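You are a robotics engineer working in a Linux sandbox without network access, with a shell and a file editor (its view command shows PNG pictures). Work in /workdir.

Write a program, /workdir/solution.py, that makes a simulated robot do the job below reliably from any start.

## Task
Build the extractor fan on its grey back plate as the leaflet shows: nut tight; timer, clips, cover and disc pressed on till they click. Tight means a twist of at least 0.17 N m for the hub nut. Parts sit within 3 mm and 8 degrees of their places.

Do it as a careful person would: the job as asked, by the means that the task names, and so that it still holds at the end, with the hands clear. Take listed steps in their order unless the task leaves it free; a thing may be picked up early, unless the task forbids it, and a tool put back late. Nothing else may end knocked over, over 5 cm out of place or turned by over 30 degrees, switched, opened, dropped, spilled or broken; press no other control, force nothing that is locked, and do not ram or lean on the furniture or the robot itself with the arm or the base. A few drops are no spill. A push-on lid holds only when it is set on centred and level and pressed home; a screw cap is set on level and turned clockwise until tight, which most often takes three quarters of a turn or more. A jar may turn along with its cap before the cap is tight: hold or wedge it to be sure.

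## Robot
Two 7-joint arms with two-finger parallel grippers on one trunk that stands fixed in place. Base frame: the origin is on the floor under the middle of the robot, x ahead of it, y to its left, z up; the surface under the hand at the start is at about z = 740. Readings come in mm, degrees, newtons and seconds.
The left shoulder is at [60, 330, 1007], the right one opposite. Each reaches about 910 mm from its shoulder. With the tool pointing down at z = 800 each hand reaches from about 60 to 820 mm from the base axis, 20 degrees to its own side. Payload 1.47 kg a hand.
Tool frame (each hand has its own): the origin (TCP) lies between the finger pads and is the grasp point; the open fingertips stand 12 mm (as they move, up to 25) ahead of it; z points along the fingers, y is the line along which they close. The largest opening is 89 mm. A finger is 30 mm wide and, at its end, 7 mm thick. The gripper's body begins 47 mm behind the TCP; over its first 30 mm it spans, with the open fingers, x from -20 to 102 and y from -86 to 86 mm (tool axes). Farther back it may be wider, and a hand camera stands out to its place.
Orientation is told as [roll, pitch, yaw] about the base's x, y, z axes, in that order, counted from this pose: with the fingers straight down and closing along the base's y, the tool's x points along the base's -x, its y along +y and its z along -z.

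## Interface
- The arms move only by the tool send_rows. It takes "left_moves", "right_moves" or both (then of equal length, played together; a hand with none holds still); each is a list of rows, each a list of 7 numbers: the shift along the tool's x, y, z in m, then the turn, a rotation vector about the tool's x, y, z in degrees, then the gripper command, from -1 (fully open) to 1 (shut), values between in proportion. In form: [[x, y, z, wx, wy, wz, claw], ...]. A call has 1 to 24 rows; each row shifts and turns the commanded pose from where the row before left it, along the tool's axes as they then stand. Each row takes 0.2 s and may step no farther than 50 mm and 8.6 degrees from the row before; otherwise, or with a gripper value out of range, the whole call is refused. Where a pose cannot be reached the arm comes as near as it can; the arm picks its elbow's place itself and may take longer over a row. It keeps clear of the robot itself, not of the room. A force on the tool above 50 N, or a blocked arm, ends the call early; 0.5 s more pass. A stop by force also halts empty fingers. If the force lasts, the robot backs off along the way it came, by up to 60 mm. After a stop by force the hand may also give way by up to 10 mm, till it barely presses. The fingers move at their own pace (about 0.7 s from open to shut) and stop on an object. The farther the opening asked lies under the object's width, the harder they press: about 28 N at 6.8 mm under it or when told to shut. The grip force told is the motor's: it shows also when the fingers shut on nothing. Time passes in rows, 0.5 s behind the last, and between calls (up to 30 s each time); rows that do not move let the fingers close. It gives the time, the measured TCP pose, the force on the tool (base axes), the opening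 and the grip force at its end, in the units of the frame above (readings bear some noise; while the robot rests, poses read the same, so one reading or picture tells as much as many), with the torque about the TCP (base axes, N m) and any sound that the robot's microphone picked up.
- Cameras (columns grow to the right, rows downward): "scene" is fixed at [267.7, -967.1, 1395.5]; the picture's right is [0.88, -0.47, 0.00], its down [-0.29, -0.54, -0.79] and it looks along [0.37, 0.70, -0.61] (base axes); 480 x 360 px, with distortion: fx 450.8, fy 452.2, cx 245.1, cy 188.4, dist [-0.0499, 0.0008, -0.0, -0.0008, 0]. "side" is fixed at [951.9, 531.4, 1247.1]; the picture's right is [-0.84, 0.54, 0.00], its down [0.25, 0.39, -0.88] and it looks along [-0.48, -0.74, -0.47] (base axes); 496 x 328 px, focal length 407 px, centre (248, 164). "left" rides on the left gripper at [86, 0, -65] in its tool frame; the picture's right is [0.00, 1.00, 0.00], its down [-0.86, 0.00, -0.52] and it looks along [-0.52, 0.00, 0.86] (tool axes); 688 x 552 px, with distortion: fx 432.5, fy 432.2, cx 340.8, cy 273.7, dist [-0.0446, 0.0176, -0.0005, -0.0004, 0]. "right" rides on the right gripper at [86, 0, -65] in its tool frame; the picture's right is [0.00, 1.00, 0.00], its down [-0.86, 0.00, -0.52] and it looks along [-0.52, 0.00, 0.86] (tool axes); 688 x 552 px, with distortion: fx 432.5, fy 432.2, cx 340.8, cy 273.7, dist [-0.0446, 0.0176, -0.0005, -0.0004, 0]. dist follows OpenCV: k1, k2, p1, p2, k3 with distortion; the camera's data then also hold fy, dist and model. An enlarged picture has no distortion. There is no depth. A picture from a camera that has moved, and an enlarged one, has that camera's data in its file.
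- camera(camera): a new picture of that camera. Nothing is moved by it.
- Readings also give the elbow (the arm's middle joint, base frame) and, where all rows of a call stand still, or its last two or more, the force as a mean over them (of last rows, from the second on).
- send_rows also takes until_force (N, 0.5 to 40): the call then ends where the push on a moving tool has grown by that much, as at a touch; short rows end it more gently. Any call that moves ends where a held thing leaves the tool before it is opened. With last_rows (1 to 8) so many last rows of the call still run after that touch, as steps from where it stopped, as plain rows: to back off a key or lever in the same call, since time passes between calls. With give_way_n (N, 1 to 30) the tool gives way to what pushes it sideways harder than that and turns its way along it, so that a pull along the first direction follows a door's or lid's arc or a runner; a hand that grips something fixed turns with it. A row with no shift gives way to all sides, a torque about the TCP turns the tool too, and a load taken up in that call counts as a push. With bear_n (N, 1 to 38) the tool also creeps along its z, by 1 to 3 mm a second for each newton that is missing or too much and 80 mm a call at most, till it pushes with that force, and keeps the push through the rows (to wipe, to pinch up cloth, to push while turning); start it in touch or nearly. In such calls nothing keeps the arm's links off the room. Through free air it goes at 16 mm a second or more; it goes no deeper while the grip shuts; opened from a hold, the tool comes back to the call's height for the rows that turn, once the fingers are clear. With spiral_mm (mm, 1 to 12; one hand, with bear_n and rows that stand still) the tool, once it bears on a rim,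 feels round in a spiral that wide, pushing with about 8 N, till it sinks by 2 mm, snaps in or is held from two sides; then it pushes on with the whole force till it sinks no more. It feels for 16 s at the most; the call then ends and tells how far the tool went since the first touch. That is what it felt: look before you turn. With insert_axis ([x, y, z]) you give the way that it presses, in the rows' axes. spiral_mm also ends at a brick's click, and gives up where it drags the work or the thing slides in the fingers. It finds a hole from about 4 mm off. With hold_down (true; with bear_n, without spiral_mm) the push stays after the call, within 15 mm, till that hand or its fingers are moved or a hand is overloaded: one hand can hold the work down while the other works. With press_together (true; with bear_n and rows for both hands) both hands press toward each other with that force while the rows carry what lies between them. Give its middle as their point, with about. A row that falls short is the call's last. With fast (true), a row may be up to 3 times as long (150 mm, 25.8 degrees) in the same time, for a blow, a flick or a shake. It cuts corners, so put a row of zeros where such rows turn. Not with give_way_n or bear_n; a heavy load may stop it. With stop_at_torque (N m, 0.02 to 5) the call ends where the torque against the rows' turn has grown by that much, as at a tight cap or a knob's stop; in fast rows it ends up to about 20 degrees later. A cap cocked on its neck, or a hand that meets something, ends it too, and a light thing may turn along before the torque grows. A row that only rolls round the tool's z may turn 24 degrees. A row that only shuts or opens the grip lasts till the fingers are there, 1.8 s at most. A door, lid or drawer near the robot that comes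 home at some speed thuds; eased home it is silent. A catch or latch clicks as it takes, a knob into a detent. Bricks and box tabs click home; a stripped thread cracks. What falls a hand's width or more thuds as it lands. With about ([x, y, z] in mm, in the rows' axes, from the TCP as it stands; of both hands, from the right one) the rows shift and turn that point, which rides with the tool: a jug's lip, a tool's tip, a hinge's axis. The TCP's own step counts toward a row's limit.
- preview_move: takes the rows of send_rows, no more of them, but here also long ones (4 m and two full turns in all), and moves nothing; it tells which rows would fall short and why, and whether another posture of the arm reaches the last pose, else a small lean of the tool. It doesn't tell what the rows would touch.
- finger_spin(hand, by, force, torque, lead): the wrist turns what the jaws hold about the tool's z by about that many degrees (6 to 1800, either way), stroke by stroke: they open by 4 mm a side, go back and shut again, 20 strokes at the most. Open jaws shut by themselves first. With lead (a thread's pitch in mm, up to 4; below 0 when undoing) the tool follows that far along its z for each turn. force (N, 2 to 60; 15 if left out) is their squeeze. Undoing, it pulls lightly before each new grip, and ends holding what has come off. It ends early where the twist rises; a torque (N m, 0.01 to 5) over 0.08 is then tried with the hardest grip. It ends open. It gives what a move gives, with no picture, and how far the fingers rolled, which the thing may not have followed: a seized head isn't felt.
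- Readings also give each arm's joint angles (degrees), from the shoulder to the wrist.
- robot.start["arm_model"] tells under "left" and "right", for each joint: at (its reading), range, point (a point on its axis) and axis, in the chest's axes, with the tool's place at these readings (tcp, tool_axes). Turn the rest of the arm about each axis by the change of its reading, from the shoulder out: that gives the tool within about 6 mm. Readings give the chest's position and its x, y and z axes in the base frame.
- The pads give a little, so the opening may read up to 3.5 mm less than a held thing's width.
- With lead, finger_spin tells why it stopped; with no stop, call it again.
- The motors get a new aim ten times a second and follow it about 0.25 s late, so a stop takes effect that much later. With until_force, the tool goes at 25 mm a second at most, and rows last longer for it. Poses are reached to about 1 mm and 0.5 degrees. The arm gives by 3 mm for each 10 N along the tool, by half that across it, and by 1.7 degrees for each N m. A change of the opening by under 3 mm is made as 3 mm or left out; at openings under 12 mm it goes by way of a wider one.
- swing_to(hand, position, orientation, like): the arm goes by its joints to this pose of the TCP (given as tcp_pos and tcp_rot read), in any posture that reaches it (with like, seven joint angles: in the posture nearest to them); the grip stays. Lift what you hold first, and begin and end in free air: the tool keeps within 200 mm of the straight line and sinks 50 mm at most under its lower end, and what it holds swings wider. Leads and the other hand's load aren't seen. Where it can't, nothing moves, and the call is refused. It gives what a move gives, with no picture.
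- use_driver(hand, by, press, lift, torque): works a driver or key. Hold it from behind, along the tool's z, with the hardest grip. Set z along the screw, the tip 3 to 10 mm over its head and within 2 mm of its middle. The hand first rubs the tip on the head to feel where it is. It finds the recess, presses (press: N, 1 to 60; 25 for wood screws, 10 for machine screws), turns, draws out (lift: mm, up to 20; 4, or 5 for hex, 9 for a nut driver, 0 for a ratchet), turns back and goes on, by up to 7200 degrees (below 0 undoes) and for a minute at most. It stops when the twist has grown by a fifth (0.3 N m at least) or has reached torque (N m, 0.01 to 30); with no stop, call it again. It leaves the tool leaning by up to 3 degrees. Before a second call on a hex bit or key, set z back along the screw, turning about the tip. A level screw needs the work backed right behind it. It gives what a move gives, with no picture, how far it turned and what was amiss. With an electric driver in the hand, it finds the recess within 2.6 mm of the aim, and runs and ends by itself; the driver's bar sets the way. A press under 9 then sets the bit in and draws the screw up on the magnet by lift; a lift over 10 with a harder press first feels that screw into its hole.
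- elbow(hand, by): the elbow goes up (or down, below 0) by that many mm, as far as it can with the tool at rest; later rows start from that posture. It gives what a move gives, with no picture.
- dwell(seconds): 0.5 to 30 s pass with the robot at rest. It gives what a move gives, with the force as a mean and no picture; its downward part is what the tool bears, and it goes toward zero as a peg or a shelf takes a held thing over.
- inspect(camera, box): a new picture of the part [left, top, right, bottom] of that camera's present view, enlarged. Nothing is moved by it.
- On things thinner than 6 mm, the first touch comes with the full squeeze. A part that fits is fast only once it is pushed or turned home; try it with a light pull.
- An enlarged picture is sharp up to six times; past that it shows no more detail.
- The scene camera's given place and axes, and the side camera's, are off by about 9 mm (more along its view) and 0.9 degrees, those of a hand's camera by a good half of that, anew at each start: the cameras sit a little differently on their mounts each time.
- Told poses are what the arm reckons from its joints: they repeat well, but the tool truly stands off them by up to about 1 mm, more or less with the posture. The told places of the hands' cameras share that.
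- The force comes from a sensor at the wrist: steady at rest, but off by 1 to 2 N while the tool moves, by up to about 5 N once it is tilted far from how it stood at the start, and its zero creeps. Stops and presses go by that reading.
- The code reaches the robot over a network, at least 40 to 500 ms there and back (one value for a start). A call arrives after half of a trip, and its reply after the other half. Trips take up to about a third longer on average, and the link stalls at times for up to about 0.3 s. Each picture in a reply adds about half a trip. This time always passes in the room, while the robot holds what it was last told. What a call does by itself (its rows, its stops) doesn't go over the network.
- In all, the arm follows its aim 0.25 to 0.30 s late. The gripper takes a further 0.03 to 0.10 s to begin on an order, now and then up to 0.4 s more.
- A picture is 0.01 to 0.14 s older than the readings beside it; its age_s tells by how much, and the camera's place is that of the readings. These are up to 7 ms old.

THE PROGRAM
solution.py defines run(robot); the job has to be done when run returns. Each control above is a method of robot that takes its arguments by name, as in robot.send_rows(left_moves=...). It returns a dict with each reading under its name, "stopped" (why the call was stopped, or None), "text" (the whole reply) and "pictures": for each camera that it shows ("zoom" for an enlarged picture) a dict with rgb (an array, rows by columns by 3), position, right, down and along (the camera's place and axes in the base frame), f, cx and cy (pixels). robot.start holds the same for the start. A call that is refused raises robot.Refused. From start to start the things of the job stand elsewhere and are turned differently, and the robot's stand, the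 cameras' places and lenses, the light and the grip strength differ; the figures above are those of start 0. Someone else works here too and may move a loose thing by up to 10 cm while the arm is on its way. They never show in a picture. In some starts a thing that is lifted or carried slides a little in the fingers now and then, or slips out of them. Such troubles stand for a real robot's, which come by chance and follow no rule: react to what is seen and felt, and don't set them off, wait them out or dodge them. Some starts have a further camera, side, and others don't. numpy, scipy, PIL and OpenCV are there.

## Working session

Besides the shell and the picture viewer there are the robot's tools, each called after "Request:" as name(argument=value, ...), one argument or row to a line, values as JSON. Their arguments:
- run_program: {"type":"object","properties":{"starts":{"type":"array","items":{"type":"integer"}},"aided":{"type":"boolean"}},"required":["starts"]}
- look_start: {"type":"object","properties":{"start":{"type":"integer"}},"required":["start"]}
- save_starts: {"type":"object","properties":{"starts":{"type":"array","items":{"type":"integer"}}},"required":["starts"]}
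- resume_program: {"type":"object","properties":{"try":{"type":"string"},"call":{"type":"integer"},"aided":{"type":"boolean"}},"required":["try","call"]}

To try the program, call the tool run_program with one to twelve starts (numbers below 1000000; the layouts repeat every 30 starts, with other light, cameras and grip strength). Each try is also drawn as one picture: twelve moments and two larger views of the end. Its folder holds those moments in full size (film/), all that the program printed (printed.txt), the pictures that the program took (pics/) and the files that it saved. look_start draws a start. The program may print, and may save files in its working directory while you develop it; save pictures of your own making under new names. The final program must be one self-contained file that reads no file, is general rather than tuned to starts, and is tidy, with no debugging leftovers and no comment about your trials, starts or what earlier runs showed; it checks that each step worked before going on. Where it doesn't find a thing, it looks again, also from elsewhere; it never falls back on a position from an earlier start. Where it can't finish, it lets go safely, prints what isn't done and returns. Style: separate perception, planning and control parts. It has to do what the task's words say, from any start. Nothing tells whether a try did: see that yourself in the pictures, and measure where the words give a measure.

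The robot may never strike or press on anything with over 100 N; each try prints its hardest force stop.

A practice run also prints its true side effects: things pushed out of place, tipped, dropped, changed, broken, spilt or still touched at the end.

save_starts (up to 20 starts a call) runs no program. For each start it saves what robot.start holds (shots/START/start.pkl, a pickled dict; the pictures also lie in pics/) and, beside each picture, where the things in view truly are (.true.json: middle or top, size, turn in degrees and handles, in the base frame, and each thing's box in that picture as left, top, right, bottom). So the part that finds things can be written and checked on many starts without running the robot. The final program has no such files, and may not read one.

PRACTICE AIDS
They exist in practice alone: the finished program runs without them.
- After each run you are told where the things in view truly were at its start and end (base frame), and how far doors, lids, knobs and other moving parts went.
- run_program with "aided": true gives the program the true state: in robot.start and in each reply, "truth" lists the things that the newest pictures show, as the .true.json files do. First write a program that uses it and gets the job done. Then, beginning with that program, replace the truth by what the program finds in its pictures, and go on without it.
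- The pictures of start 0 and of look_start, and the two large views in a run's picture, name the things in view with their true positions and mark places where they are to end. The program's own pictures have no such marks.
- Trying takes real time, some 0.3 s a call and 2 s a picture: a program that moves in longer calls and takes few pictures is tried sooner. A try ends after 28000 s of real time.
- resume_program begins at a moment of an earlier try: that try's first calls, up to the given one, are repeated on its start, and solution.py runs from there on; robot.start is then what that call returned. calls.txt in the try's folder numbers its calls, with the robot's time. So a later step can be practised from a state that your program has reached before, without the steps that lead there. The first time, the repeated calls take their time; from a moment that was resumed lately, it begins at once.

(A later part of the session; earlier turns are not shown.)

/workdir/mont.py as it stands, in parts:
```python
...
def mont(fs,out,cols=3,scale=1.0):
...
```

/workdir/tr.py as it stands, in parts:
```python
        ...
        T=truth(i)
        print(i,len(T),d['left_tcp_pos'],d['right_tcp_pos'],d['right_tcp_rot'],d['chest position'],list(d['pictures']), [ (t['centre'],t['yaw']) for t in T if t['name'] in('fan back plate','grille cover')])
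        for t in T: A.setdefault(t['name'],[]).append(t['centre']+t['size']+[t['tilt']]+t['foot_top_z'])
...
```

View /workdir/pics/m1.png

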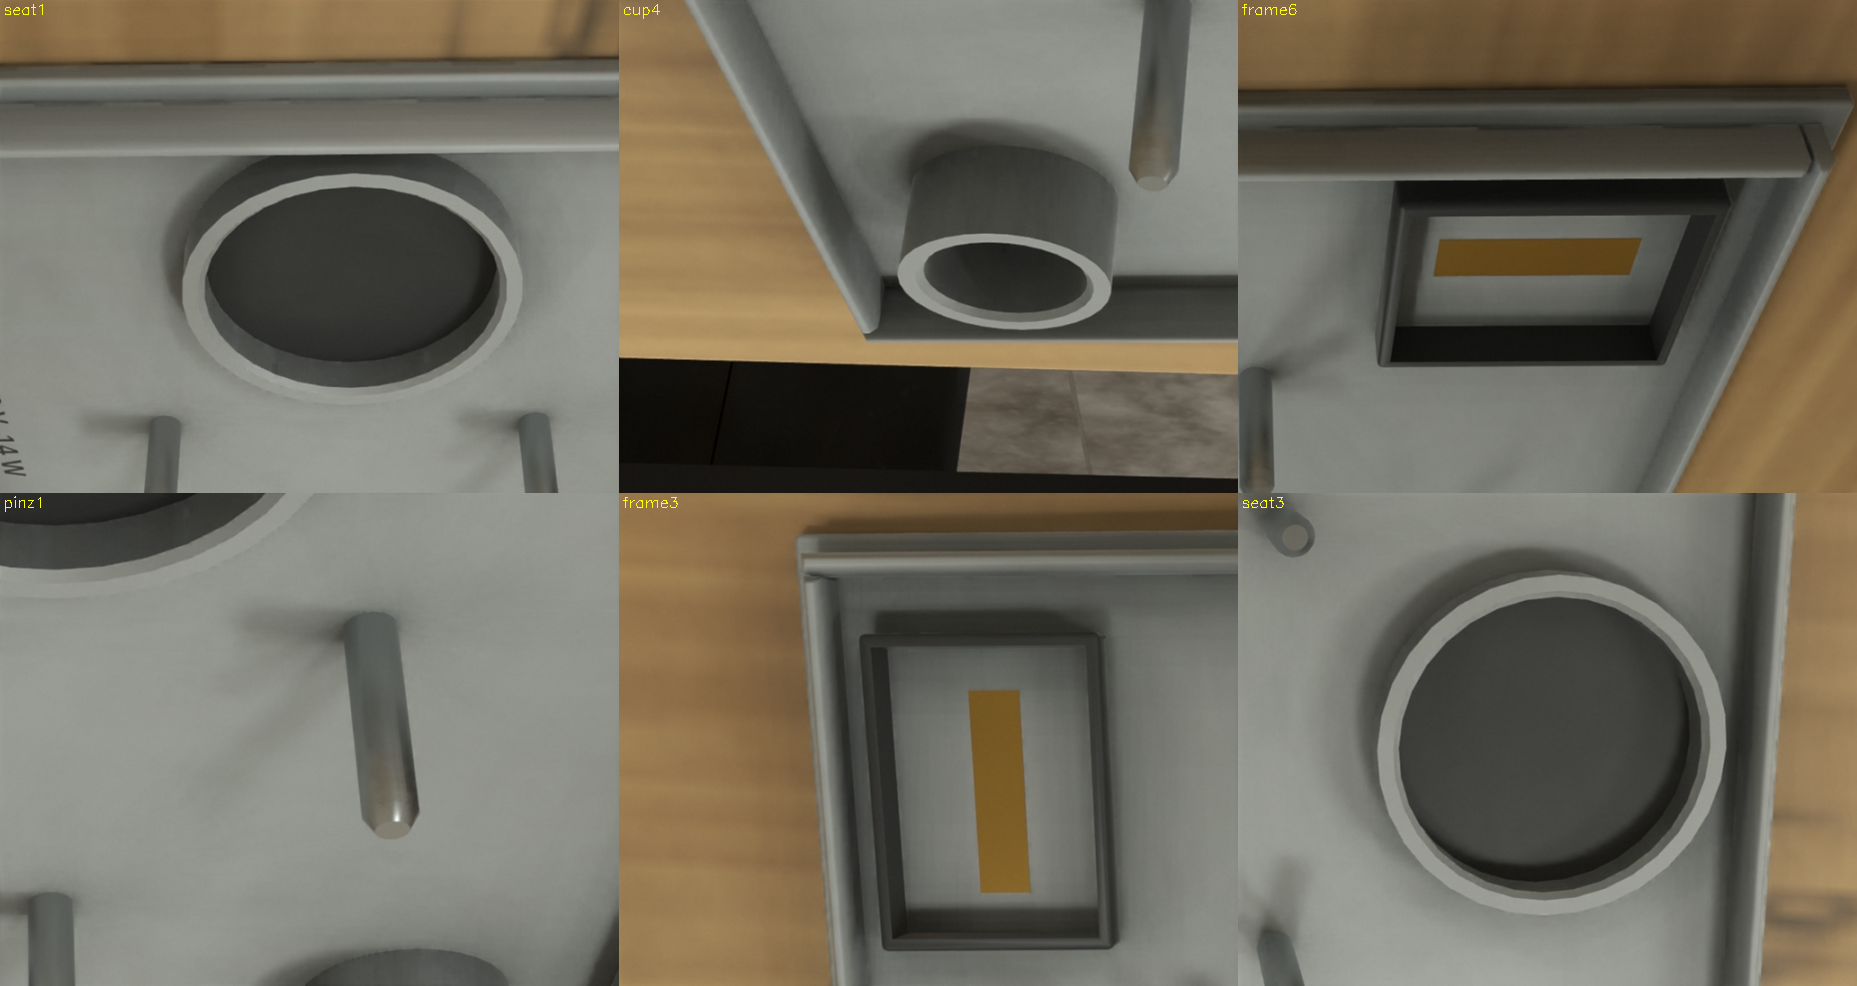

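View /workdir/pics/m.png

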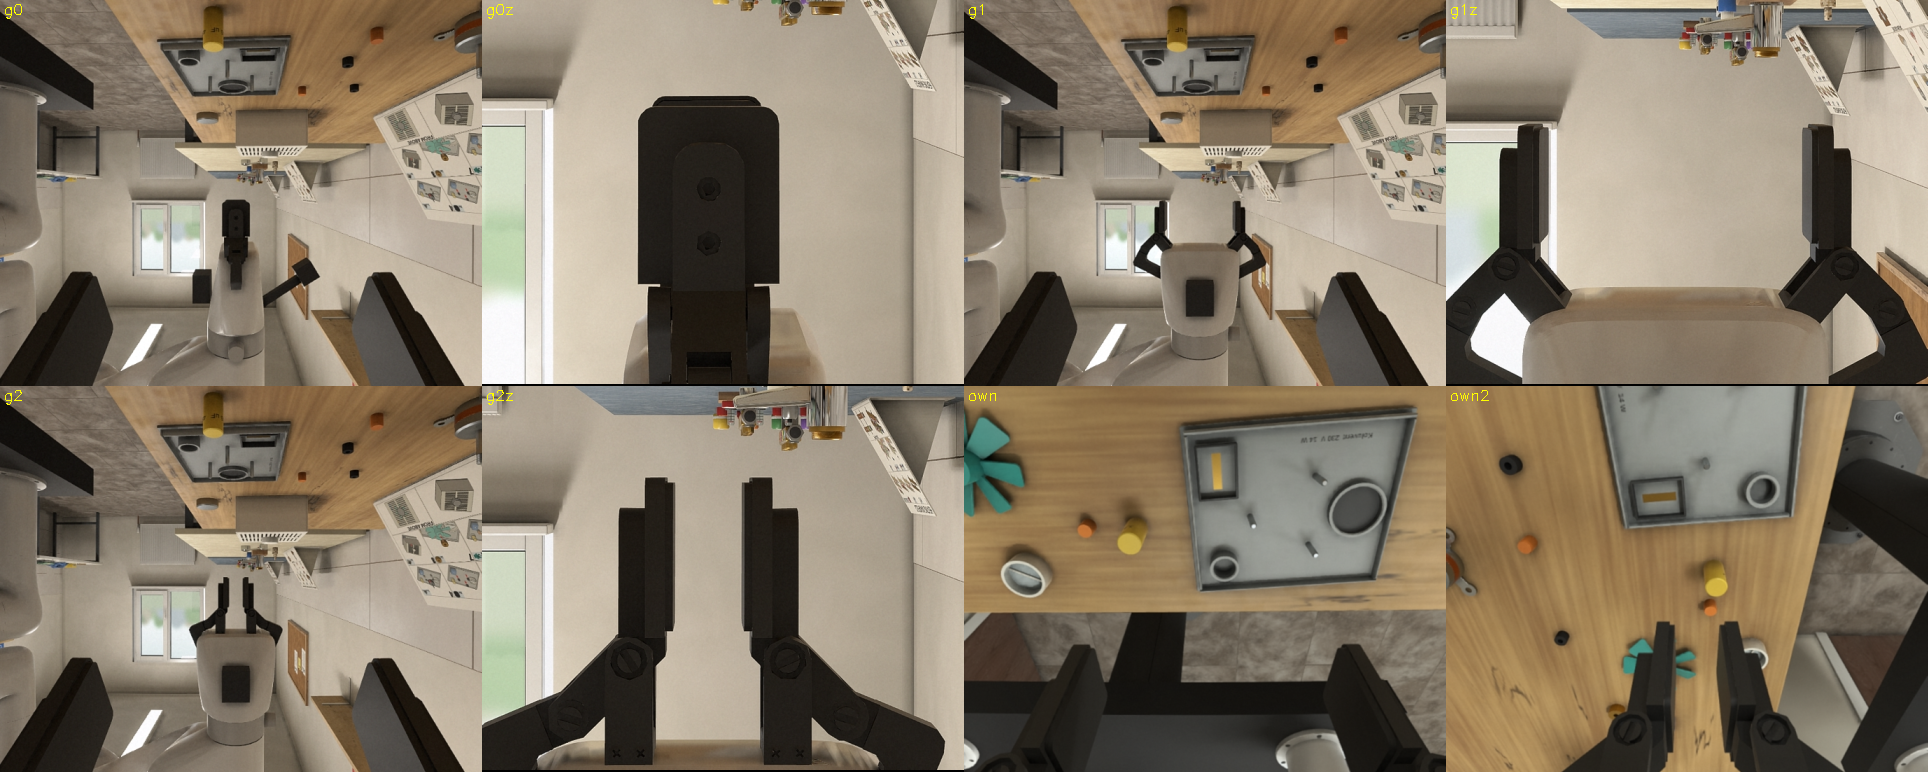

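```bash
mkdir -p /workdir/dev; cd /workdir/dev; cat > meas.py <<'E'
"""Dev tool: fit parameterised edge models to many pictures."""
import numpy as np, cv2, pickle
from scipy.spatial.transform import Rotation as Rot
from scipy.optimize import least_squares
np.set_printoptions(suppress=True,precision=2,linewidth=200)
def nudge(v):
    T=np.eye(4); T[:3,:3]=Rot.from_rotvec(np.radians(v[3:])).as_matrix(); T[:3,3]=v[:3]; return T
def ap(T,P): return P@T[:3,:3].T+T[:3,3]
inv=np.linalg.inv
MOUNT=np.eye(4); MOUNT[:3,:3]=np.array([[0,1,0],[-0.856,0,-0.517],[-0.517,0,0.856]]).T; MOUNT[:3,:3]=Rot.from_matrix(MOUNT[:3,:3]).as_matrix(); MOUNT[:3,3]=[86.4,0,-64.8]
class View:
    def __init__(s,p,name=''):
        s.name=name; s.rgb=p['rgb']; s.f=p['f']; s.c=np.array([p['cx'],p['cy']])
        if p.get('dist') is not None:
            K=np.array([[p['f'],0,p['cx']],[0,p['fy'],p['cy']],[0,0,1]]); K2=K.copy(); K2[1,1]=p['f']
            m=cv2.initUndistortRectifyMap(K,np.array(p['dist'],float),None,K2,s.rgb.shape[1::-1],cv2.CV_32FC1)
            s.rgb=cv2.remap(s.rgb,m[0],m[1],cv2.INTER_CUBIC,borderMode=cv2.BORDER_REPLICATE)
        s.told=np.eye(4); s.told[:3,:3]=Rot.from_matrix(np.array([p['right'],p['down'],p['along']]).T).as_matrix(); s.told[:3,3]=p['position']
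        s.im=cv2.GaussianBlur(np.sqrt(s.rgb.astype(np.float32)+4)*16,(0,0),1.0)
    def proj(s,Pc): return Pc[:,:2]/Pc[:,2:]*s.f+s.c
def samples(E,eye):
    P=[];D=[];I=[]
    for k,e in enumerate(E):
        if e[0]=='c':
            _,x,y,r,z=e[:5]; a=np.linspace(0,2*np.pi,48,endpoint=False)
            P.append(np.c_[x+r*np.cos(a),y+r*np.sin(a),z+0*a]); D.append(np.c_[-np.sin(a),np.cos(a),0*a])
        elif e[0]=='l':
            a,b=np.array(e[1],float),np.array(e[2],float); t=np.linspace(.08,.92,20)[:,None]
            P.append(a+(b-a)*t); D.append((b-a)/np.linalg.norm(b-a)+0*t)
        else:
            _,x,y,r,z0,z1=e; d=eye[:2]-[x,y]; L=np.linalg.norm(d); a0=np.arctan2(d[1],d[0]); da=np.arccos(min(r/L,1))
            a=np.repeat([a0-da,a0+da],8); z=np.tile(np.linspace(z0+.1*(z1-z0),z1-.1*(z1-z0),8),2)
            P.append(np.c_[x+r*np.cos(a),y+r*np.sin(a),z]); D.append(np.tile([0,0,1.],(16,1)))
        I.append(np.full(len(P[-1]),k))
    return np.vstack(P),np.vstack(D),np.concatenate(I)
def visible(P,eye,S):
    d=eye-P; d/=np.linalg.norm(d,axis=1)[:,None]
    t=np.r_[np.geomspace(0.6,8,10),np.arange(9,120,1.5)]
    Q=P[:,None]+d[:,None]*t[None,:,None]; hid=np.zeros(Q.shape[:2],bool); m=0.12
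    for s in S:
        z=(Q[...,2]>s[-2]+m)&(Q[...,2]<s[-1]-m)
        if s[0]=='r':
            r=np.hypot(Q[...,0]-s[1],Q[...,1]-s[2]); hid|=z&(r>s[3]+(m if s[3] else -1))&(r<s[4]-m)
        else: hid|=z&(Q[...,0]>s[1]+m)&(Q[...,0]<s[2]-m)&(Q[...,1]>s[3]+m)&(Q[...,1]<s[4]-m)
    return ~hid.any(1)
def search(v,uv,n,R):
    o=np.arange(-R-1,R+2,dtype=np.float32); t=np.c_[-n[:,1],n[:,0]]
    prof=0
    for k in(-1.5,0,1.5):
        q=(uv[:,None]+n[:,None]*o[None,:,None]+t[:,None]*k).astype(np.float32)
        prof=prof+cv2.remap(v.im,q[...,0],q[...,1],cv2.INTER_LINEAR,borderMode=cv2.BORDER_REPLICATE)/3
    g=np.linalg.norm(prof[:,2:]-prof[:,:-2],axis=2)/2; o=o[1:-1]
    pk=np.zeros_like(g); pk[:,1:-1]=np.where((g[:,1:-1]>=g[:,2:])&(g[:,1:-1]>g[:,:-2]),g[:,1:-1],0)
    j=np.clip(np.argmax(np.sqrt(pk)*np.exp(-(o/R)**2*1.5),1),1,len(o)-2); i=np.arange(len(uv))
    a,b,c=g[i,j-1],g[i,j],g[i,j+1]
    return o[j]+np.clip(0.5*(a-c)/np.minimum(a-2*b+c,-1e-6),-1,1),pk[i,j]
def match(v,T,E,S,mm,thr=1.5):
    eye=inv(T)[:3,3]; P,D,I=samples(E,eye); Pc=ap(T,P); uv=v.proj(Pc); d=v.proj(ap(T,P+D*.1))-uv; L=np.linalg.norm(d,axis=1); d/=L[:,None]+1e-9
    h,w=v.im.shape[:2]
    ok=(uv[:,0]>6)&(uv[:,1]>6)&(uv[:,0]<w-6)&(uv[:,1]<h-6)&(Pc[:,2]>20)&(L>0.02*v.f/Pc[:,2]); idx=np.nonzero(ok)[0]
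    idx=idx[visible(P[idx],eye,S)]
    if not len(idx): return idx,np.zeros((0,2)),np.zeros((0,2)),idx,uv[idx]
    n=np.c_[-d[idx,1],d[idx,0]]; R=max(2,int(mm*v.f/np.median(Pc[idx,2])+.5))
    off,st=search(v,uv[idx],n,R); k=st>thr
    return idx[k],(uv[idx]+n*off[:,None])[k],n[k],I[idx][k],uv[idx]
def solve(views,model,par,free,cam,spans,prior={},thr=1.5,verbose=True):
    """cam(par,v)-> camera-from-object; model(par)->(edges,solids)"""
    for mm in spans:
        E,S=model(par); M=[match(v,cam(par,v),E,S,mm,thr) for v in views]
        def res(x,split=False):
            p=dict(par); p.update(zip(free,x)); E,_=model(p); out=[]
            for v,(idx,q,n,I,_) in zip(views,M):
                T=cam(p,v); P=samples(E,inv(T)[:3,3])[0][idx]; Pc=ap(T,P)
                out.append(((v.proj(Pc)-q)*n).sum(1)*Pc[:,2]/v.f)
            if split: return out
            return np.concatenate(out+[[(p[k]-prior.get(k,(x0[i],))[0])*(prior[k][1] if k in prior else 0.02) for i,k in enumerate(free)]])
        x0=np.array([par[k] for k in free],float)
        r=least_squares(res,x0,loss='soft_l1' if mm>1 else 'cauchy',f_scale=max(0.08,mm/6),max_nfev=8); par.update(zip(free,r.x))
        if verbose: print(mm,len(r.fun),'med',np.median(np.abs(r.fun)).round(3),flush=True)
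    return M
def draw(v,m):
    im=v.rgb[...,::-1].copy()
    for u in m[4]: cv2.circle(im,(int(u[0]*16),int(u[1]*16)),24,(0,0,255),-1,cv2.LINE_AA,4)
    for u in m[1]: cv2.circle(im,(int(u[0]*16),int(u[1]*16)),14,(0,255,0),-1,cv2.LINE_AA,4)
    return im
def rect(x,y,a,b,z): 
    c=[(x-a,y-b,z),(x+a,y-b,z),(x+a,y+b,z),(x-a,y+b,z)]; return [('l',c[i],c[(i+1)%4]) for i in range(4)]
def walls(x,y,a,b,t,z0,z1): return [('b',x-a,x-a+t,y-b,y+b,z0,z1),('b',x+a-t,x+a,y-b,y+b,z0,z1),('b',x-a,x+a,y-b,y-b+t,z0,z1),('b',x-a,x+a,y+b-t,y+b,z0,z1)]
E
cat > m0.py <<'E'
from meas import *
D=pickle.load(open('../runs/006_start0/plate.pkl','rb'))
V=[View(c['pictures']['zoom']) for r,c in D]
# hand-picked points (montage px / 0.95): views 0,1,3,7,8,9
def m(k,x,y): return np.array([x-(k%3)*654,y-(k//3)*521])/0.95
pts={'seat':[(224,272),(871,272),(1711,156),(219,792),(985,703),(1657,845)],
'cup':[(466,156),(1144,168),(1675,398),(502,733),(1087,856),(1513,719)],
'strip':[(477,337),(1130,325),(1517,328),None,None,(1753,680)],
'pinA':[(419,258),(1081,284),(1614,349),(427,821),(999,860),(1644,779)],
'pinB':[(297,197),(945,228),(1736,284),(293,788),(1070,798),(1721,843)],
'pinC':[(307,334),(961,349),(1599,227),(310,857),(917,804),(1585,845)]}
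vs=[V[i] for i in(0,1,3,7,8,9)]
def res(x):
    out=[]
    for j,(n,L) in enumerate(pts.items()):
        for k,u in enumerate(L):
            if u: out+=list(vs[k].proj(ap(inv(vs[k].told@nudge(x[:6])),x[6+3*j:9+3*j][None]))[0]-m(k,*u))
    return np.array(out)
r=least_squares(res,np.r_[np.zeros(6),np.tile([491,-231,750],6)],loss='soft_l1')
print(r.x[:6],np.abs(r.fun).mean())
T=nudge([491,-231,740,0,0,94])
print(dict(zip(pts,ap(inv(T),r.x[6:].reshape(-1,3)))))
E
python3 m0.py
```

```text
[-4.29 -3.83  1.84 -0.61 -0.48  0.06] 4.957373032640033
{'seat': array([-61.48,  -0.19,   6.19]), 'cup': array([65.39, 49.23, 14.86]), 'strip': array([ 67.46, -43.56,   2.8 ]), 'pinA': array([38.25,  0.44, 27.05]), 'pinB': array([-19.85,  33.52,  26.83]), 'pinC': array([-19.76, -32.76,  27.35])}
```

```bash
cd /workdir/dev; cat >> m0.py <<'E'
i=0
for n,L in pts.items():
    print(n,end=' ')
    for u in L:
        if u: print(r.fun[i:i+2].round(0),end=' '); i+=2
    print()
E
python3 m0.py; cat ../runs/006_start0/calls.txt | head -20; ls ../runs/006_start0/pics/*zoom.png
```

```text
[-4.29 -3.83  1.84 -0.61 -0.48  0.06] 4.957373032640033
{'seat': array([-61.48,  -0.19,   6.19]), 'cup': array([65.39, 49.23, 14.86]), 'strip': array([ 67.46, -43.56,   2.8 ]), 'pinA': array([38.25,  0.44, 27.05]), 'pinB': array([-19.85,  33.52,  26.83]), 'pinC': array([-19.76, -32.76,  27.35])}
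seat [1. 0.] [-0.  1.] [0. 1.] [-2. -0.] [-1. -0.] [-1. -1.] 
cup [ 0. -0.] [1. 0.] [1. 0.] [-2. -2.] [-0.  2.] [ 0. -0.] 
strip [ 0. -0.] [ 0. -0.] [ 0. -0.] [1. 0.] 
pinA [ 4. -1.] [1. 0.] [ 0. -1.] [-1.  0.] [-0. -0.] [0. 0.] 
pinB [1. 0.] [ 0. -1.] [-1. -1.] [-2. -1.] [-1.  1.] [-143.    3.] 
pinC [1. 1.] [-1. -1.] [1. 0.] [-2.  0.] [0. 2.] [142.  -3.] 
1 0.9 s send_rows
2 1.2 s preview_move
3 1.4 s preview_move
4 3.1 s swing_to
5 4.4 s dwell
6 4.6 s inspect
7 6.8 s swing_to
8 8.0 s dwell
9 8.3 s inspect
10 13.3 s swing_to
11 14.5 s dwell
12 14.8 s inspect
13 17.0 s swing_to
14 18.2 s dwell
15 18.5 s inspect
16 20.6 s swing_to
17 21.9 s dwell
18 22.1 s inspect
19 25.4 s swing_to
20 26.6 s dwell
../runs/006_start0/pics/006_zoom.png
../runs/006_start0/pics/010_zoom.png
../runs/006_start0/pics/014_zoom.png
../runs/006_start0/pics/017_zoom.png
../runs/006_start0/pics/021_zoom.png
../runs/006_start0/pics/025_zoom.png
../runs/006_start0/pics/028_zoom.png
../runs/006_start0/pics/032_zoom.png
../runs/006_start0/pics/036_zoom.png
../runs/006_start0/pics/040_zoom.png
```

```bash
cd /workdir/dev; cat > m1.py <<'E'
from meas import *
import sys; sys.path.insert(0,'..'); from mont import mont
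D=pickle.load(open('../runs/010_start0/o.pkl','rb'))
V=[View(c,n) for n,h,r,c in D if n[:3] in('sea','cup','fra','pin','all')]
par=dict(X=491,Y=-231,Z=738.5,A=94,c0=-4.3,c1=-3.8,c2=1.8,c3=-.6,c4=-.5,c5=.06,
 sx=-62,sy=0,sro=27,sri=24.6,sz=10,srf=23.8,fz=4,sfz=4.3,
 cx=66,cy=50,cro=15,cri=12.2,cz=16,
 tx=68,ty=-44,ta=19.5,tb=25.5,tz=14,tia=17,tib=23,sa=4,sb=16,stz=4.3,
 pr=38.5,pR=2.7,pt=1.7,pz=30,
 a=100,b=85,ra=96,rb=81,rz=14,ia=93,ib=78)
def model(p):
    g=lambda s:[p[k] for k in s.split()]
    E=[('c',*g('sx sy sro sz')),('c',*g('sx sy sri sz')),('c',*g('cx cy cro cz')),('c',*g('cx cy cri cz')),('w',*g('cx cy cro fz cz'))]
    E+=rect(*g('tx ty sa sb stz'))
    S=[('r',*g('sx sy srf sro fz sz')),('r',p['cx'],p['cy'],11.3,p['cro'],4,p['cz'])]+walls(*g('tx ty ta tb'),2.5,4,p['tz'])+walls(0,0,p['ra'],p['rb'],3,4,p['rz'])+[('b',-100,100,-85,85,0,4)]
    for a in np.radians([0,120,240]):
        x,y=p['pr']*np.cos(a),p['pr']*np.sin(a)
        E+=[('w',x,y,p['pR'],5,26),('c',x,y,p['pt'],p['pz'])]; S+=[('r',x,y,0,p['pR'],4,27.5)]
    return E,S
for k in range(8):
    for j in range(6): par[f'n{k}{j}']=0
def cam(p,v): return inv(v.told@nudge([p[f'n{v.name[-1]}{j}'] for j in range(6)])@nudge([p[f'c{j}'] for j in range(6)]))@nudge([p['X'],p['Y'],p['Z'],0,0,p['A']])
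if __name__=='__main__':
    base='X Y Z A c0 c1 c2 c3 c4 c5'.split()
    noise=[k for k in par if k[0]=='n']; prior={k:(0,0.5/(0.3 if k[2] in'012' else 0.06)) for k in noise}
    solve(V,model,par,base,cam,[3,2])
    geo='sx sy sro sri sz cx cy cro cri cz tx ty sa sb stz pr pR pt'.split()
    solve(V,model,par,base+geo,cam,[2,1.5,1])
    print({k:round(float(par[k]),2) for k in base+geo})
    M=solve(V,model,par,base+geo+noise,cam,[0.8,0.5],prior)
    print({k:round(float(par[k]),2) for k in base+geo}); print(np.array([par[k] for k in noise]).reshape(8,6))
    pickle.dump(par,open('plate.par','wb'))
    mont([draw(v,m) for v,m in zip(V,M) if v.name in('seat1','cup4','frame6','pinz1','frame3','seat3')],'../pics/m.png',3,0.9)
E
time python3 m1.py
```

```text
3 9069 med 0.467
2 8826 med 0.374
2 8855 med 0.244
1.5 8817 med 0.2
1 8622 med 0.149
{'X': 490.49, 'Y': -231.57, 'Z': 722.52, 'A': 95.2, 'c0': -1.54, 'c1': -0.52, 'c2': 210.3, 'c3': -0.1, 'c4': 0.27, 'c5': -0.81, 'sx': -11.9, 'sy': -0.09, 'sro': 4.98, 'sri': 4.63, 'sz': 26.17, 'cx': 12.69, 'cy': 9.35, 'cro': 2.74, 'cri': 2.15, 'cz': 27.61, 'tx': 13.07, 'ty': -8.39, 'sa': 0.75, 'sb': 2.99, 'stz': 25.03, 'pr': 7.46, 'pR': 0.49, 'pt': 0.32}
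0.8 8192 med 0.106
0.5 8055 med 0.082
{'X': 490.53, 'Y': -231.54, 'Z': 721.43, 'A': 95.25, 'c0': -1.19, 'c1': 0.07, 'c2': 232.05, 'c3': 0.11, 'c4': 0.52, 'c5': -0.78, 'sx': -6.61, 'sy': -0.06, 'sro': 2.61, 'sri': 2.53, 'sz': 27.88, 'cx': 7.02, 'cy': 5.17, 'cro': 1.48, 'cri': 1.19, 'cz': 28.7, 'tx': 7.19, 'ty': -4.53, 'sa': 0.43, 'sb': 1.79, 'stz': 27.33, 'pr': 4.16, 'pR': 0.24, 'pt': 0.16}
[[-0.17  0.14  0.13 -0.05 -0.02  0.  ]
 [ 0.03 -0.2   0.12  0.03  0.04 -0.02]
 [ 0.13 -0.16  0.09  0.    0.01  0.01]
 [ 0.02 -0.2  -0.13  0.03 -0.01 -0.01]
 [-0.19  0.26  0.19 -0.03  0.    0.01]
 [ 0.12 -0.04  0.08  0.   -0.01 -0.  ]
 [-0.15  0.16  0.35 -0.01  0.04  0.01]
 [ 0.26  0.01 -0.47  0.02  0.02 -0.  ]]
real	0m26.299s
user	0m29.162s
sys	0m0.307s
```

View /workdir/pics/m.png

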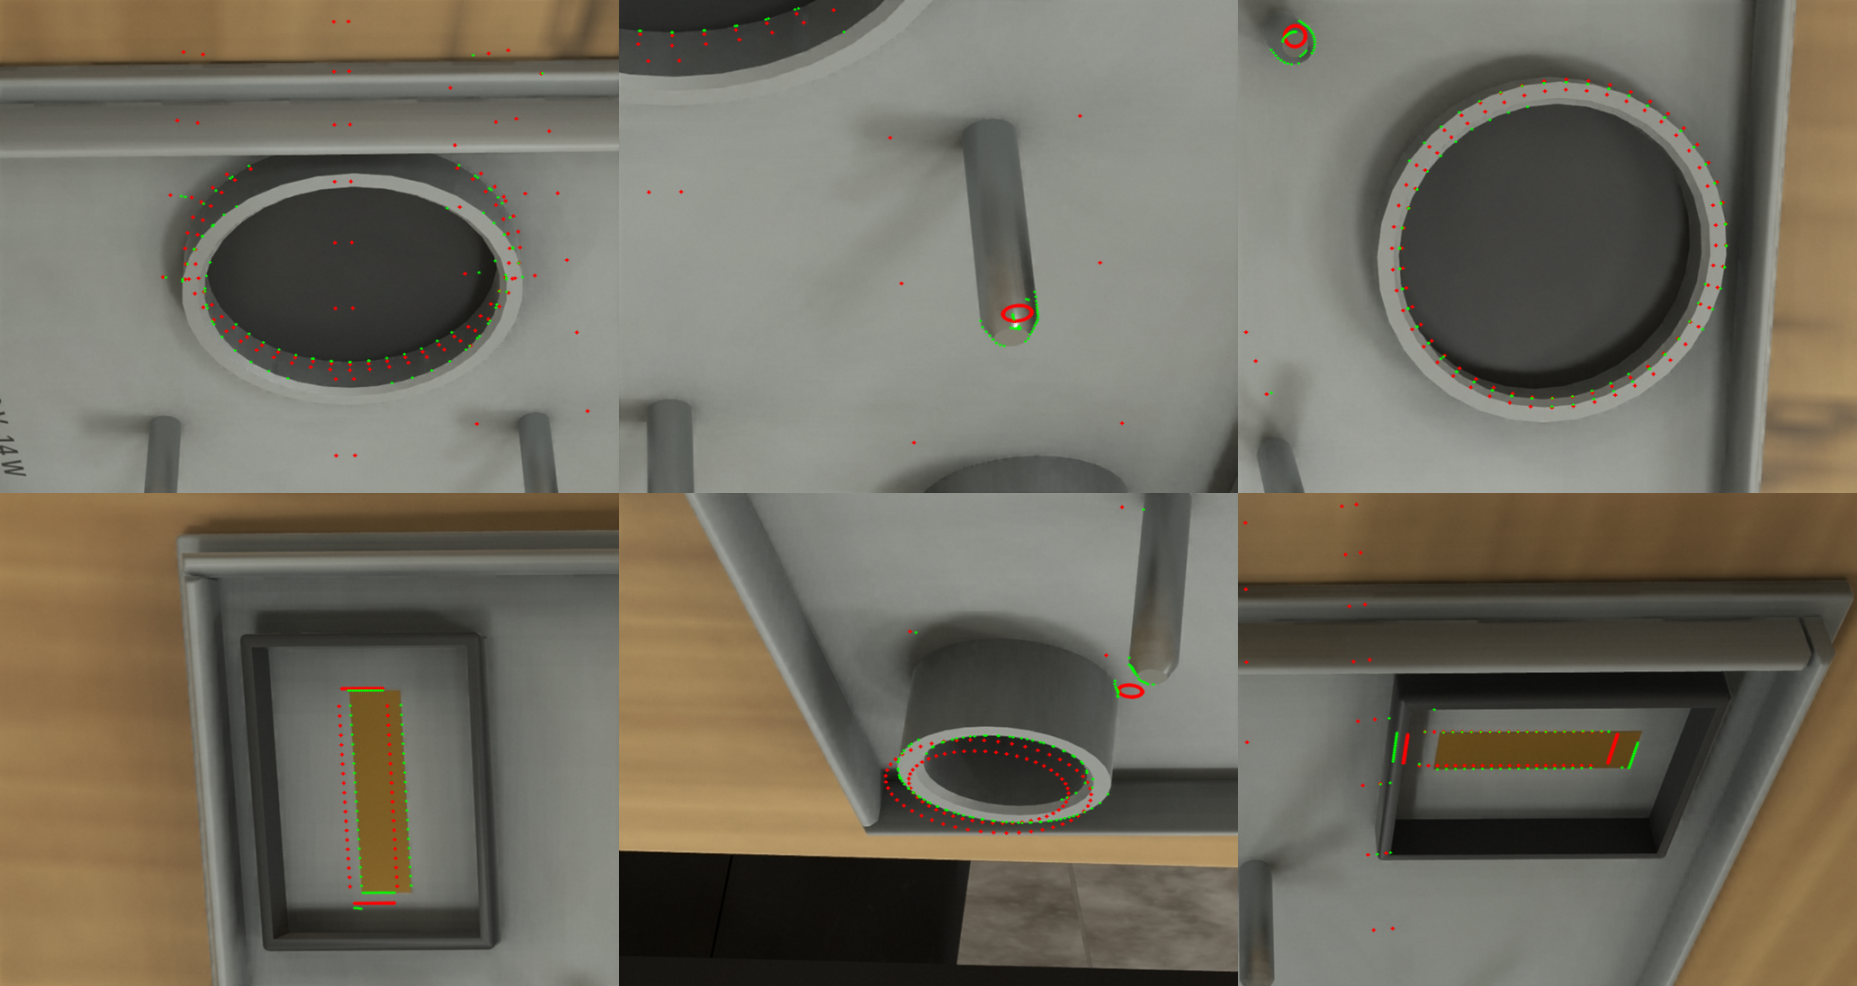

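```bash
cd /workdir/dev; python3 - <<'E'
s=open('meas.py').read()
s=s.replace("        def res(x,split=False):","        Z={id(v):np.median(ap(cam(par,v),samples(E,inv(cam(par,v))[:3,3])[0])[:,2]) for v in views}\n        def res(x,split=False):").replace(".sum(1)*Pc[:,2]/v.f)",".sum(1)*Z[id(v)]/v.f)")
open('meas.py','w').write(s)
s=open('m1.py').read()
s=s.replace("par=dict(X","V+=[View(c['pictures']['zoom'],'far'+'abcdefghij'[k]) for k,(r,c) in enumerate(pickle.load(open('../runs/006_start0/plate.pkl','rb')))]\nV+=[View(c,n+'k') for n,h,r,c in D if n=='own']\npar=dict(X")
s=s.replace("for k in range(8):\n","for k in '01234567abcdefghijk':\n").replace("reshape(8,6)","reshape(-1,6).std(0)").replace("prior={k:(0,0.5/","prior={k:(0,1.5/")
open('m1.py','w').write(s)
E
time python3 m1.py
```

```text
3 14107 med 0.513
2 13667 med 0.434
2 13693 med 0.345
1.5 13088 med 0.288
1 12054 med 0.226
{'X': 490.39, 'Y': -231.29, 'Z': 739.24, 'A': 93.77, 'c0': -3.13, 'c1': -3.49, 'c2': -3.18, 'c3': -0.58, 'c4': -0.67, 'c5': 0.44, 'sx': -62.88, 'sy': 0.07, 'sro': 27.21, 'sri': 24.57, 'sz': 10.07, 'cx': 67.04, 'cy': 49.33, 'cro': 14.76, 'cri': 11.31, 'cz': 17.37, 'tx': 69.0, 'ty': -44.38, 'sa': 3.92, 'sb': 15.81, 'stz': 4.33, 'pr': 39.47, 'pR': 2.91, 'pt': 1.76}
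0.8 11745 med 0.12
0.5 12173 med 0.1
{'X': 490.82, 'Y': -230.72, 'Z': 739.74, 'A': 94.21, 'c0': -2.64, 'c1': -3.26, 'c2': -6.74, 'c3': -0.62, 'c4': -0.4, 'c5': 0.07, 'sx': -63.44, 'sy': 0.14, 'sro': 27.58, 'sri': 24.7, 'sz': 9.79, 'cx': 67.89, 'cy': 49.98, 'cro': 14.96, 'cri': 11.43, 'cz': 17.3, 'tx': 69.92, 'ty': -44.9, 'sa': 3.97, 'sb': 15.96, 'stz': 4.18, 'pr': 39.96, 'pR': 2.94, 'pt': 1.76}
[0.69 0.57 0.16 0.14 0.16 0.07]
real	1m13.835s
user	1m17.955s
sys	0m0.596s
```

```bash
cd /workdir/dev; cat > m2.py <<'E'
from m1 import *
par.update(pickle.load(open('plate.par','rb')))
base='X Y Z A c0 c1 c2 c3 c4 c5'.split()
noise=[k for k in par if k[0]=='n']; prior={k:(0,0.5/(0.3 if k[2] in'012' else 0.06)) for k in noise}
par.update(sx=-63.6,sy=0,cx=68,cy=50,tx=70,ty=-45,pr=40,cri=12.2,sa=4,sb=16,pR=3)
for k in noise: par[k]=0
geo='sx sy sro sri sz cx cy cro cri cz ty sa sb stz pr pR pt'.split()
solve(V,model,par,base,cam,[2,1.5,1,1])
print({k:round(float(par[k]),2) for k in base+geo})
M=solve(V,model,par,base+geo+noise,cam,[1,0.7,0.5,0.4,.3],prior)
print({k:round(float(par[k]),2) for k in base+geo}); print(np.array([par[k] for k in noise]).reshape(-1,6))
pickle.dump(par,open('plate2.par','wb'))
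mont([draw(v,m) for v,m in zip(V,M) if v.name in('seat1','cup4','frame6','pinz1','all3','seat3')],'../pics/m.png',3,0.9)
E
time python3 m2.py
```

```text
2 11949 med 0.675
1.5 10571 med 0.464
1 9097 med 0.286
1 10671 med 0.276
{'X': 490.6, 'Y': -231.13, 'Z': 738.93, 'A': 94.05, 'c0': -3.71, 'c1': -4.48, 'c2': -6.68, 'c3': -0.72, 'c4': -0.51, 'c5': 0.18, 'sx': -63.6, 'sy': 0.0, 'sro': 27.58, 'sri': 24.7, 'sz': 9.79, 'cx': 68.0, 'cy': 50.0, 'cro': 14.96, 'cri': 12.2, 'cz': 17.3, 'ty': -45.0, 'sa': 4.0, 'sb': 16.0, 'stz': 4.18, 'pr': 40.0, 'pR': 3.0, 'pt': 1.76}
1 11902 med 0.136
0.7 12773 med 0.115
0.5 12776 med 0.102
0.4 12839 med 0.095
0.3 12588 med 0.085
{'X': 490.5, 'Y': -230.59, 'Z': 740.0, 'A': 93.78, 'c0': -3.42, 'c1': -2.94, 'c2': -7.34, 'c3': -0.71, 'c4': -1.3, 'c5': 0.59, 'sx': -62.04, 'sy': 0.06, 'sro': 27.06, 'sri': 23.44, 'sz': 10.1, 'cx': 67.92, 'cy': 50.02, 'cro': 14.98, 'cri': 11.47, 'cz': 17.76, 'ty': -44.94, 'sa': 3.95, 'sb': 15.9, 'stz': 4.21, 'pr': 39.98, 'pR': 2.94, 'pt': 1.75}
[[-0.35 -0.03  0.02  0.05  0.85  0.02]
 [ 0.46  0.31  0.35  0.15  0.5  -0.26]
 [-0.01 -1.    0.07 -0.08  0.59 -0.19]
 [ 0.18 -1.45 -0.09 -0.1   0.66 -0.12]
 [-0.31  0.02  0.07  0.24  0.58 -0.29]
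 [ 0.57 -0.04 -0.01  0.32  0.53 -0.17]
 [-0.01 -0.09  0.06  0.26  0.6  -0.09]
 [-0.08  0.58 -0.    0.39  0.89  0.02]
 [ 0.   -3.01  0.08 -0.21  0.96 -0.14]
 [ 0.01 -0.18 -0.4   0.31  0.87 -0.18]
 [-1.84  1.06 -0.01  0.07  1.1  -0.01]
 [ 0.01 -0.02  0.37  0.    0.67 -0.14]
 [-0.01  0.7   0.22  0.32  0.59 -0.18]
 [ 0.    0.    0.    0.33  0.77 -0.11]
 [ 0.03 -0.01 -0.05  0.35  0.63 -0.17]
 [ 0.17  1.17 -0.04  0.54  0.71  0.03]
 [ 0.47  0.43  0.29  0.08  0.53 -0.19]
 [-0.05  0.02  0.1   0.25  0.63 -0.2 ]
 [ 1.06 -0.01  0.    0.2   0.38 -0.3 ]]
real	1m42.781s
user	1m49.488s
sys	0m0.603s
```

View /workdir/pics/m.png

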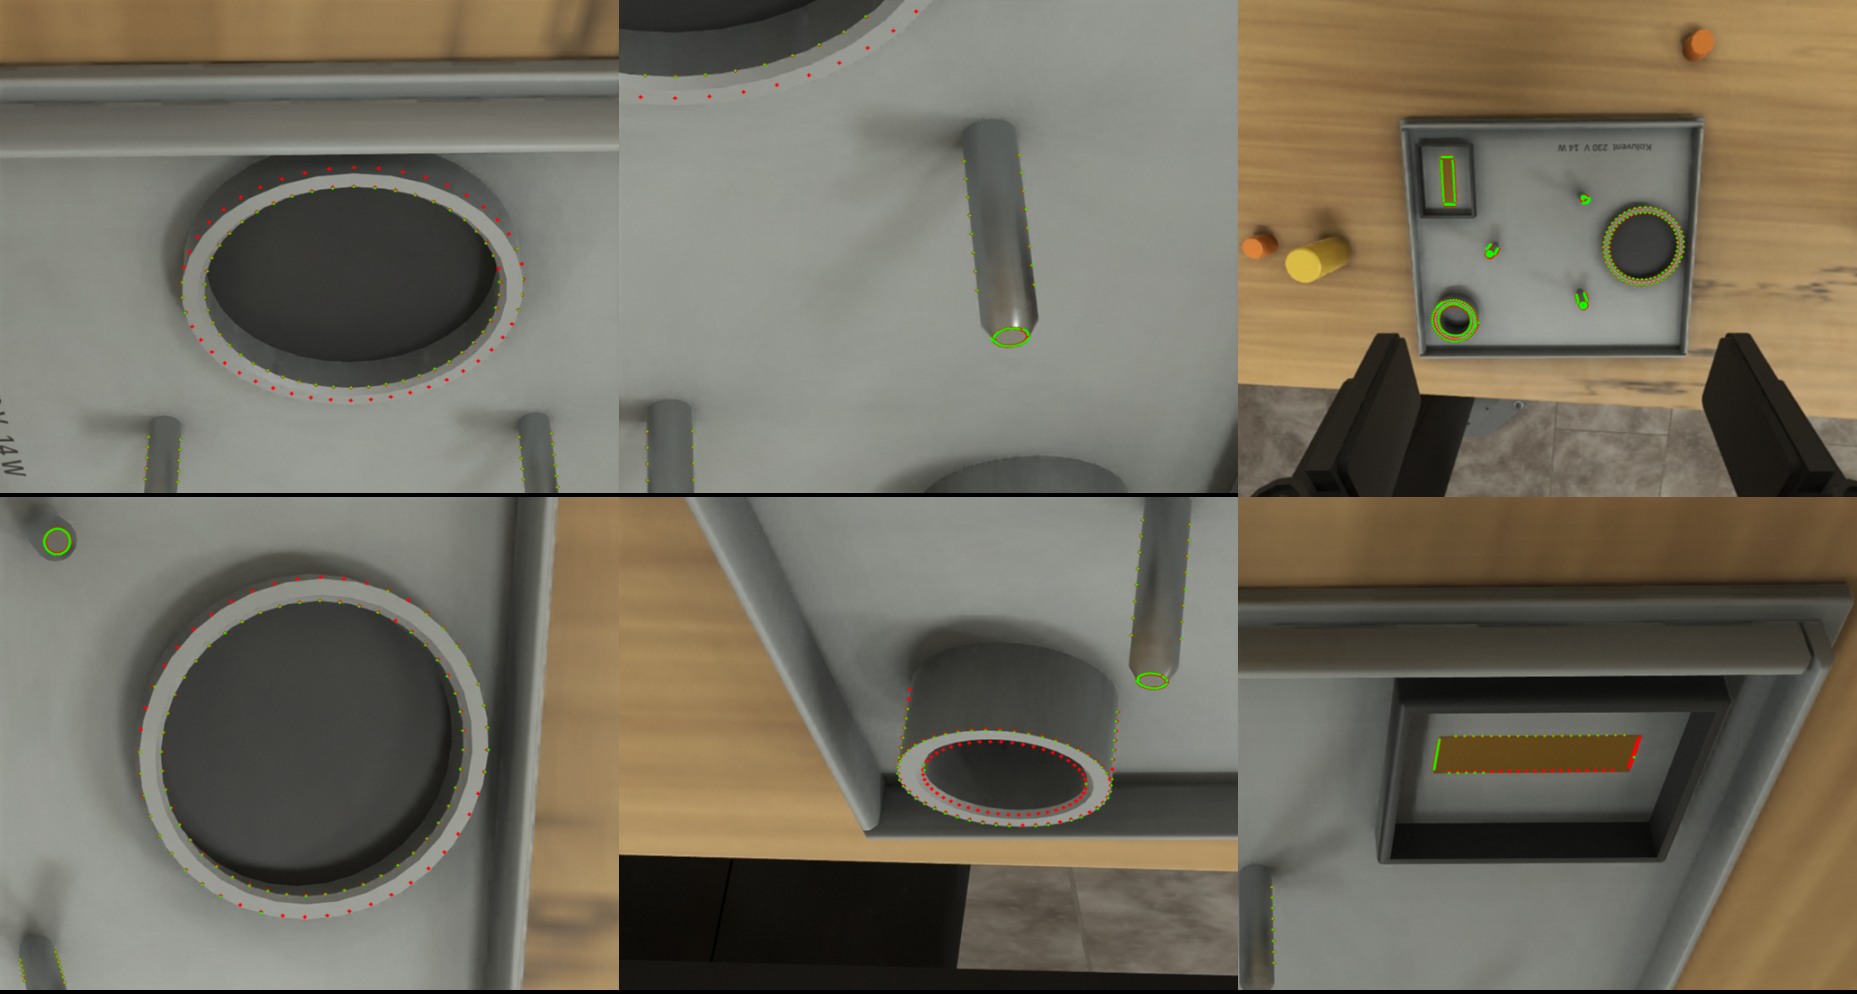

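```bash
cd /workdir/dev; python3 - <<'E'
s=open('meas.py').read()
a=s.index('def solve'); b=s.index('def draw')
s=s[:a]+'''def solve(views,model,par,free,cam,spans,prior={},thr=1.5,verbose=True,own=None):
    """cam(par,v)-> camera-from-object; model(par)->(edges,solids); prior: key->(mean,sigma)"""
    for mm in spans:
        E,S=model(par); M=[match(v,cam(par,v),E,S,mm,thr) for v in views]
        R=[];J=[]
        alt=[dict(par,**{k:par[k]+0.01}) for k in free]; Es=[model(p)[0] for p in alt]
        for v,(idx,q,n,I,_) in zip(views,M):
            if not len(idx): continue
            T=cam(par,v); P0=samples(E,inv(T)[:3,3])[0][idx]; Z=ap(T,P0)[:,2]/v.f
            f=lambda T,P:((v.proj(ap(T,P))-q)*n).sum(1)*Z
            r=f(T,P0); j=np.zeros((len(r),len(free)))
            for i,k in enumerate(free):
                if own and k[0]=='n' and k[1:-1]!=own(v): continue
                T2=cam(alt[i],v); j[:,i]=(f(T2,P0 if Es[i]==E else samples(Es[i],inv(T2)[:3,3])[0][idx])-r)/0.01
            R.append(r); J.append(j)
        R=np.concatenate(R); J=np.vstack(J); x=np.array([par[k] for k in free],float)
        mu=np.array([prior.get(k,(x[i],))[0] for i,k in enumerate(free)]); W=np.array([1/prior[k][1]**2 if k in prior else 0.01 for k in free])
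        d=np.zeros(len(free)); sc=max(0.08,mm/4)
        for it in range(10):
            w=1/(1+((R+J@d)/sc)**2)/0.3**2
            d=-np.linalg.solve(J.T@(J*w[:,None])+np.diag(W),J.T@(w*R)+W*(x-mu))
        par.update(zip(free,map(float,x+d)))
        if verbose: print(mm,len(R),'med',np.median(np.abs(R+J@d)).round(3),end='; ',flush=True)
    return M
def rep(par,keys): print('\\n'+' '.join(f'{k}={par[k]:.2f}' for k in keys))
'''+s[b:]
open('meas.py','w').write(s)
E
cat > m2.py <<'E'
from m1 import *
import m1
base='X Y Z A c0 c1 c2 c3 c4 c5'.split()
noise=[k for k in par if k[0]=='n']; prior={k:(0,(0.3 if k[2] in'012' else 0.06)) for k in noise}
par.update(X=490.7,Y=-230.7,Z=740,A=94,c0=-3,c1=-3.2,c2=-7,c3=-.6,c4=-.45,c5=.2,sx=-62,sy=0,cx=68,cy=50,tx=70,ty=-45,pr=40,cri=12.2,sa=4,sb=16,pR=3,sz=11,sri=24.3,cz=18,cro=15,sr2=23.5,sz2=10,cr2=11.3,cz2=17,srf=23.4,pt=1.75)
def model(p):
    E,S=m1.model(p)
    E+=[('c',p['sx'],p['sy'],p['sr2'],p['sz2']),('c',p['cx'],p['cy'],p['cr2'],p['cz2'])]
    S[0]=('r',p['sx'],p['sy'],p['sr2'],p['sro'],4,p['sz2']); S[1]=('r',p['cx'],p['cy'],p['cr2'],p['cro'],4,p['cz2'])
    S+=[('r',p['sx'],p['sy'],p['sri'],p['sro'],4,p['sz']),('r',p['cx'],p['cy'],p['cri'],p['cro'],4,p['cz'])]
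    return E,S
own=lambda v:v.name[-1]
if __name__=='__main__':
    geo='sx sy sro sri sz sr2 sz2 cx cy cro cri cz cr2 cz2 ty sa sb stz pr pR pt'.split()
    solve(V,model,par,base+noise,cam,[2,1.5,1,1],prior,own=own); rep(par,base)
    M=solve(V,model,par,base+geo+noise,cam,[1,1,0.7,0.5,0.4,.3],prior,own=own)
    rep(par,base+geo); print(np.array([par[k] for k in noise]).reshape(-1,6))
    pickle.dump(par,open('plate2.par','wb'))
E
time python3 m2.py
```

```text
2 15714 med 0.247; 1.5 15786 med 0.119; 1 15310 med 0.094; 1 15292 med 0.094; 
X=490.80 Y=-230.84 Z=739.41 A=94.01 c0=-3.79 c1=-3.12 c2=-6.94 c3=-0.47 c4=-0.53 c5=0.24
1 15296 med 0.087; 1 15271 med 0.088; 0.7 15203 med 0.084; 0.5 15101 med 0.079; 0.4 14925 med 0.074; 0.3 14711 med 0.071; 
X=490.70 Y=-231.08 Z=739.51 A=94.00 c0=-3.76 c1=-3.07 c2=-7.01 c3=-0.47 c4=-0.53 c5=0.25 sx=-62.05 sy=-0.00 sro=26.99 sri=24.44 sz=11.11 sr2=23.45 sz2=10.05 cx=67.97 cy=50.05 cro=15.01 cri=12.17 cz=17.90 cr2=11.47 cz2=16.85 ty=-44.98 sa=3.97 sb=15.97 stz=4.06 pr=40.00 pR=2.94 pt=1.76
[[-0.1   0.09 -0.01 -0.07 -0.02  0.02]
 [-0.47 -0.05 -0.31 -0.05 -0.04  0.  ]
 [-0.13 -0.03 -0.19  0.02 -0.03  0.01]
 [ 0.22 -0.11  0.05  0.    0.06  0.03]
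 [-0.2  -0.32 -0.14 -0.   -0.04 -0.06]
 [ 0.24 -0.04  0.16  0.05 -0.02  0.02]
 [-0.23 -0.1   0.35  0.02 -0.04  0.03]
 [ 0.11  0.21 -0.06  0.    0.04  0.07]
 [ 0.3  -0.14 -0.13  0.02  0.08 -0.03]
 [ 0.12 -0.21 -0.28  0.04  0.03 -0.06]
 [ 0.84  0.15 -0.1  -0.06  0.17 -0.01]
 [-0.03  0.3   0.06 -0.04 -0.03  0.01]
 [-0.04  0.08  0.12  0.01 -0.02  0.02]
 [ 0.05  0.01  0.16  0.02  0.03  0.01]
 [ 0.11 -0.09  0.03  0.05 -0.01  0.01]
 [-0.26 -0.11 -0.03  0.04 -0.04 -0.03]
 [-0.35  0.27 -0.26 -0.07 -0.06  0.  ]
 [-0.2   0.06  0.25  0.01 -0.01 -0.02]
 [ 0.04  0.04  0.33  0.01 -0.03 -0.01]]
real	0m10.888s
user	0m12.980s
sys	0m0.342s
```

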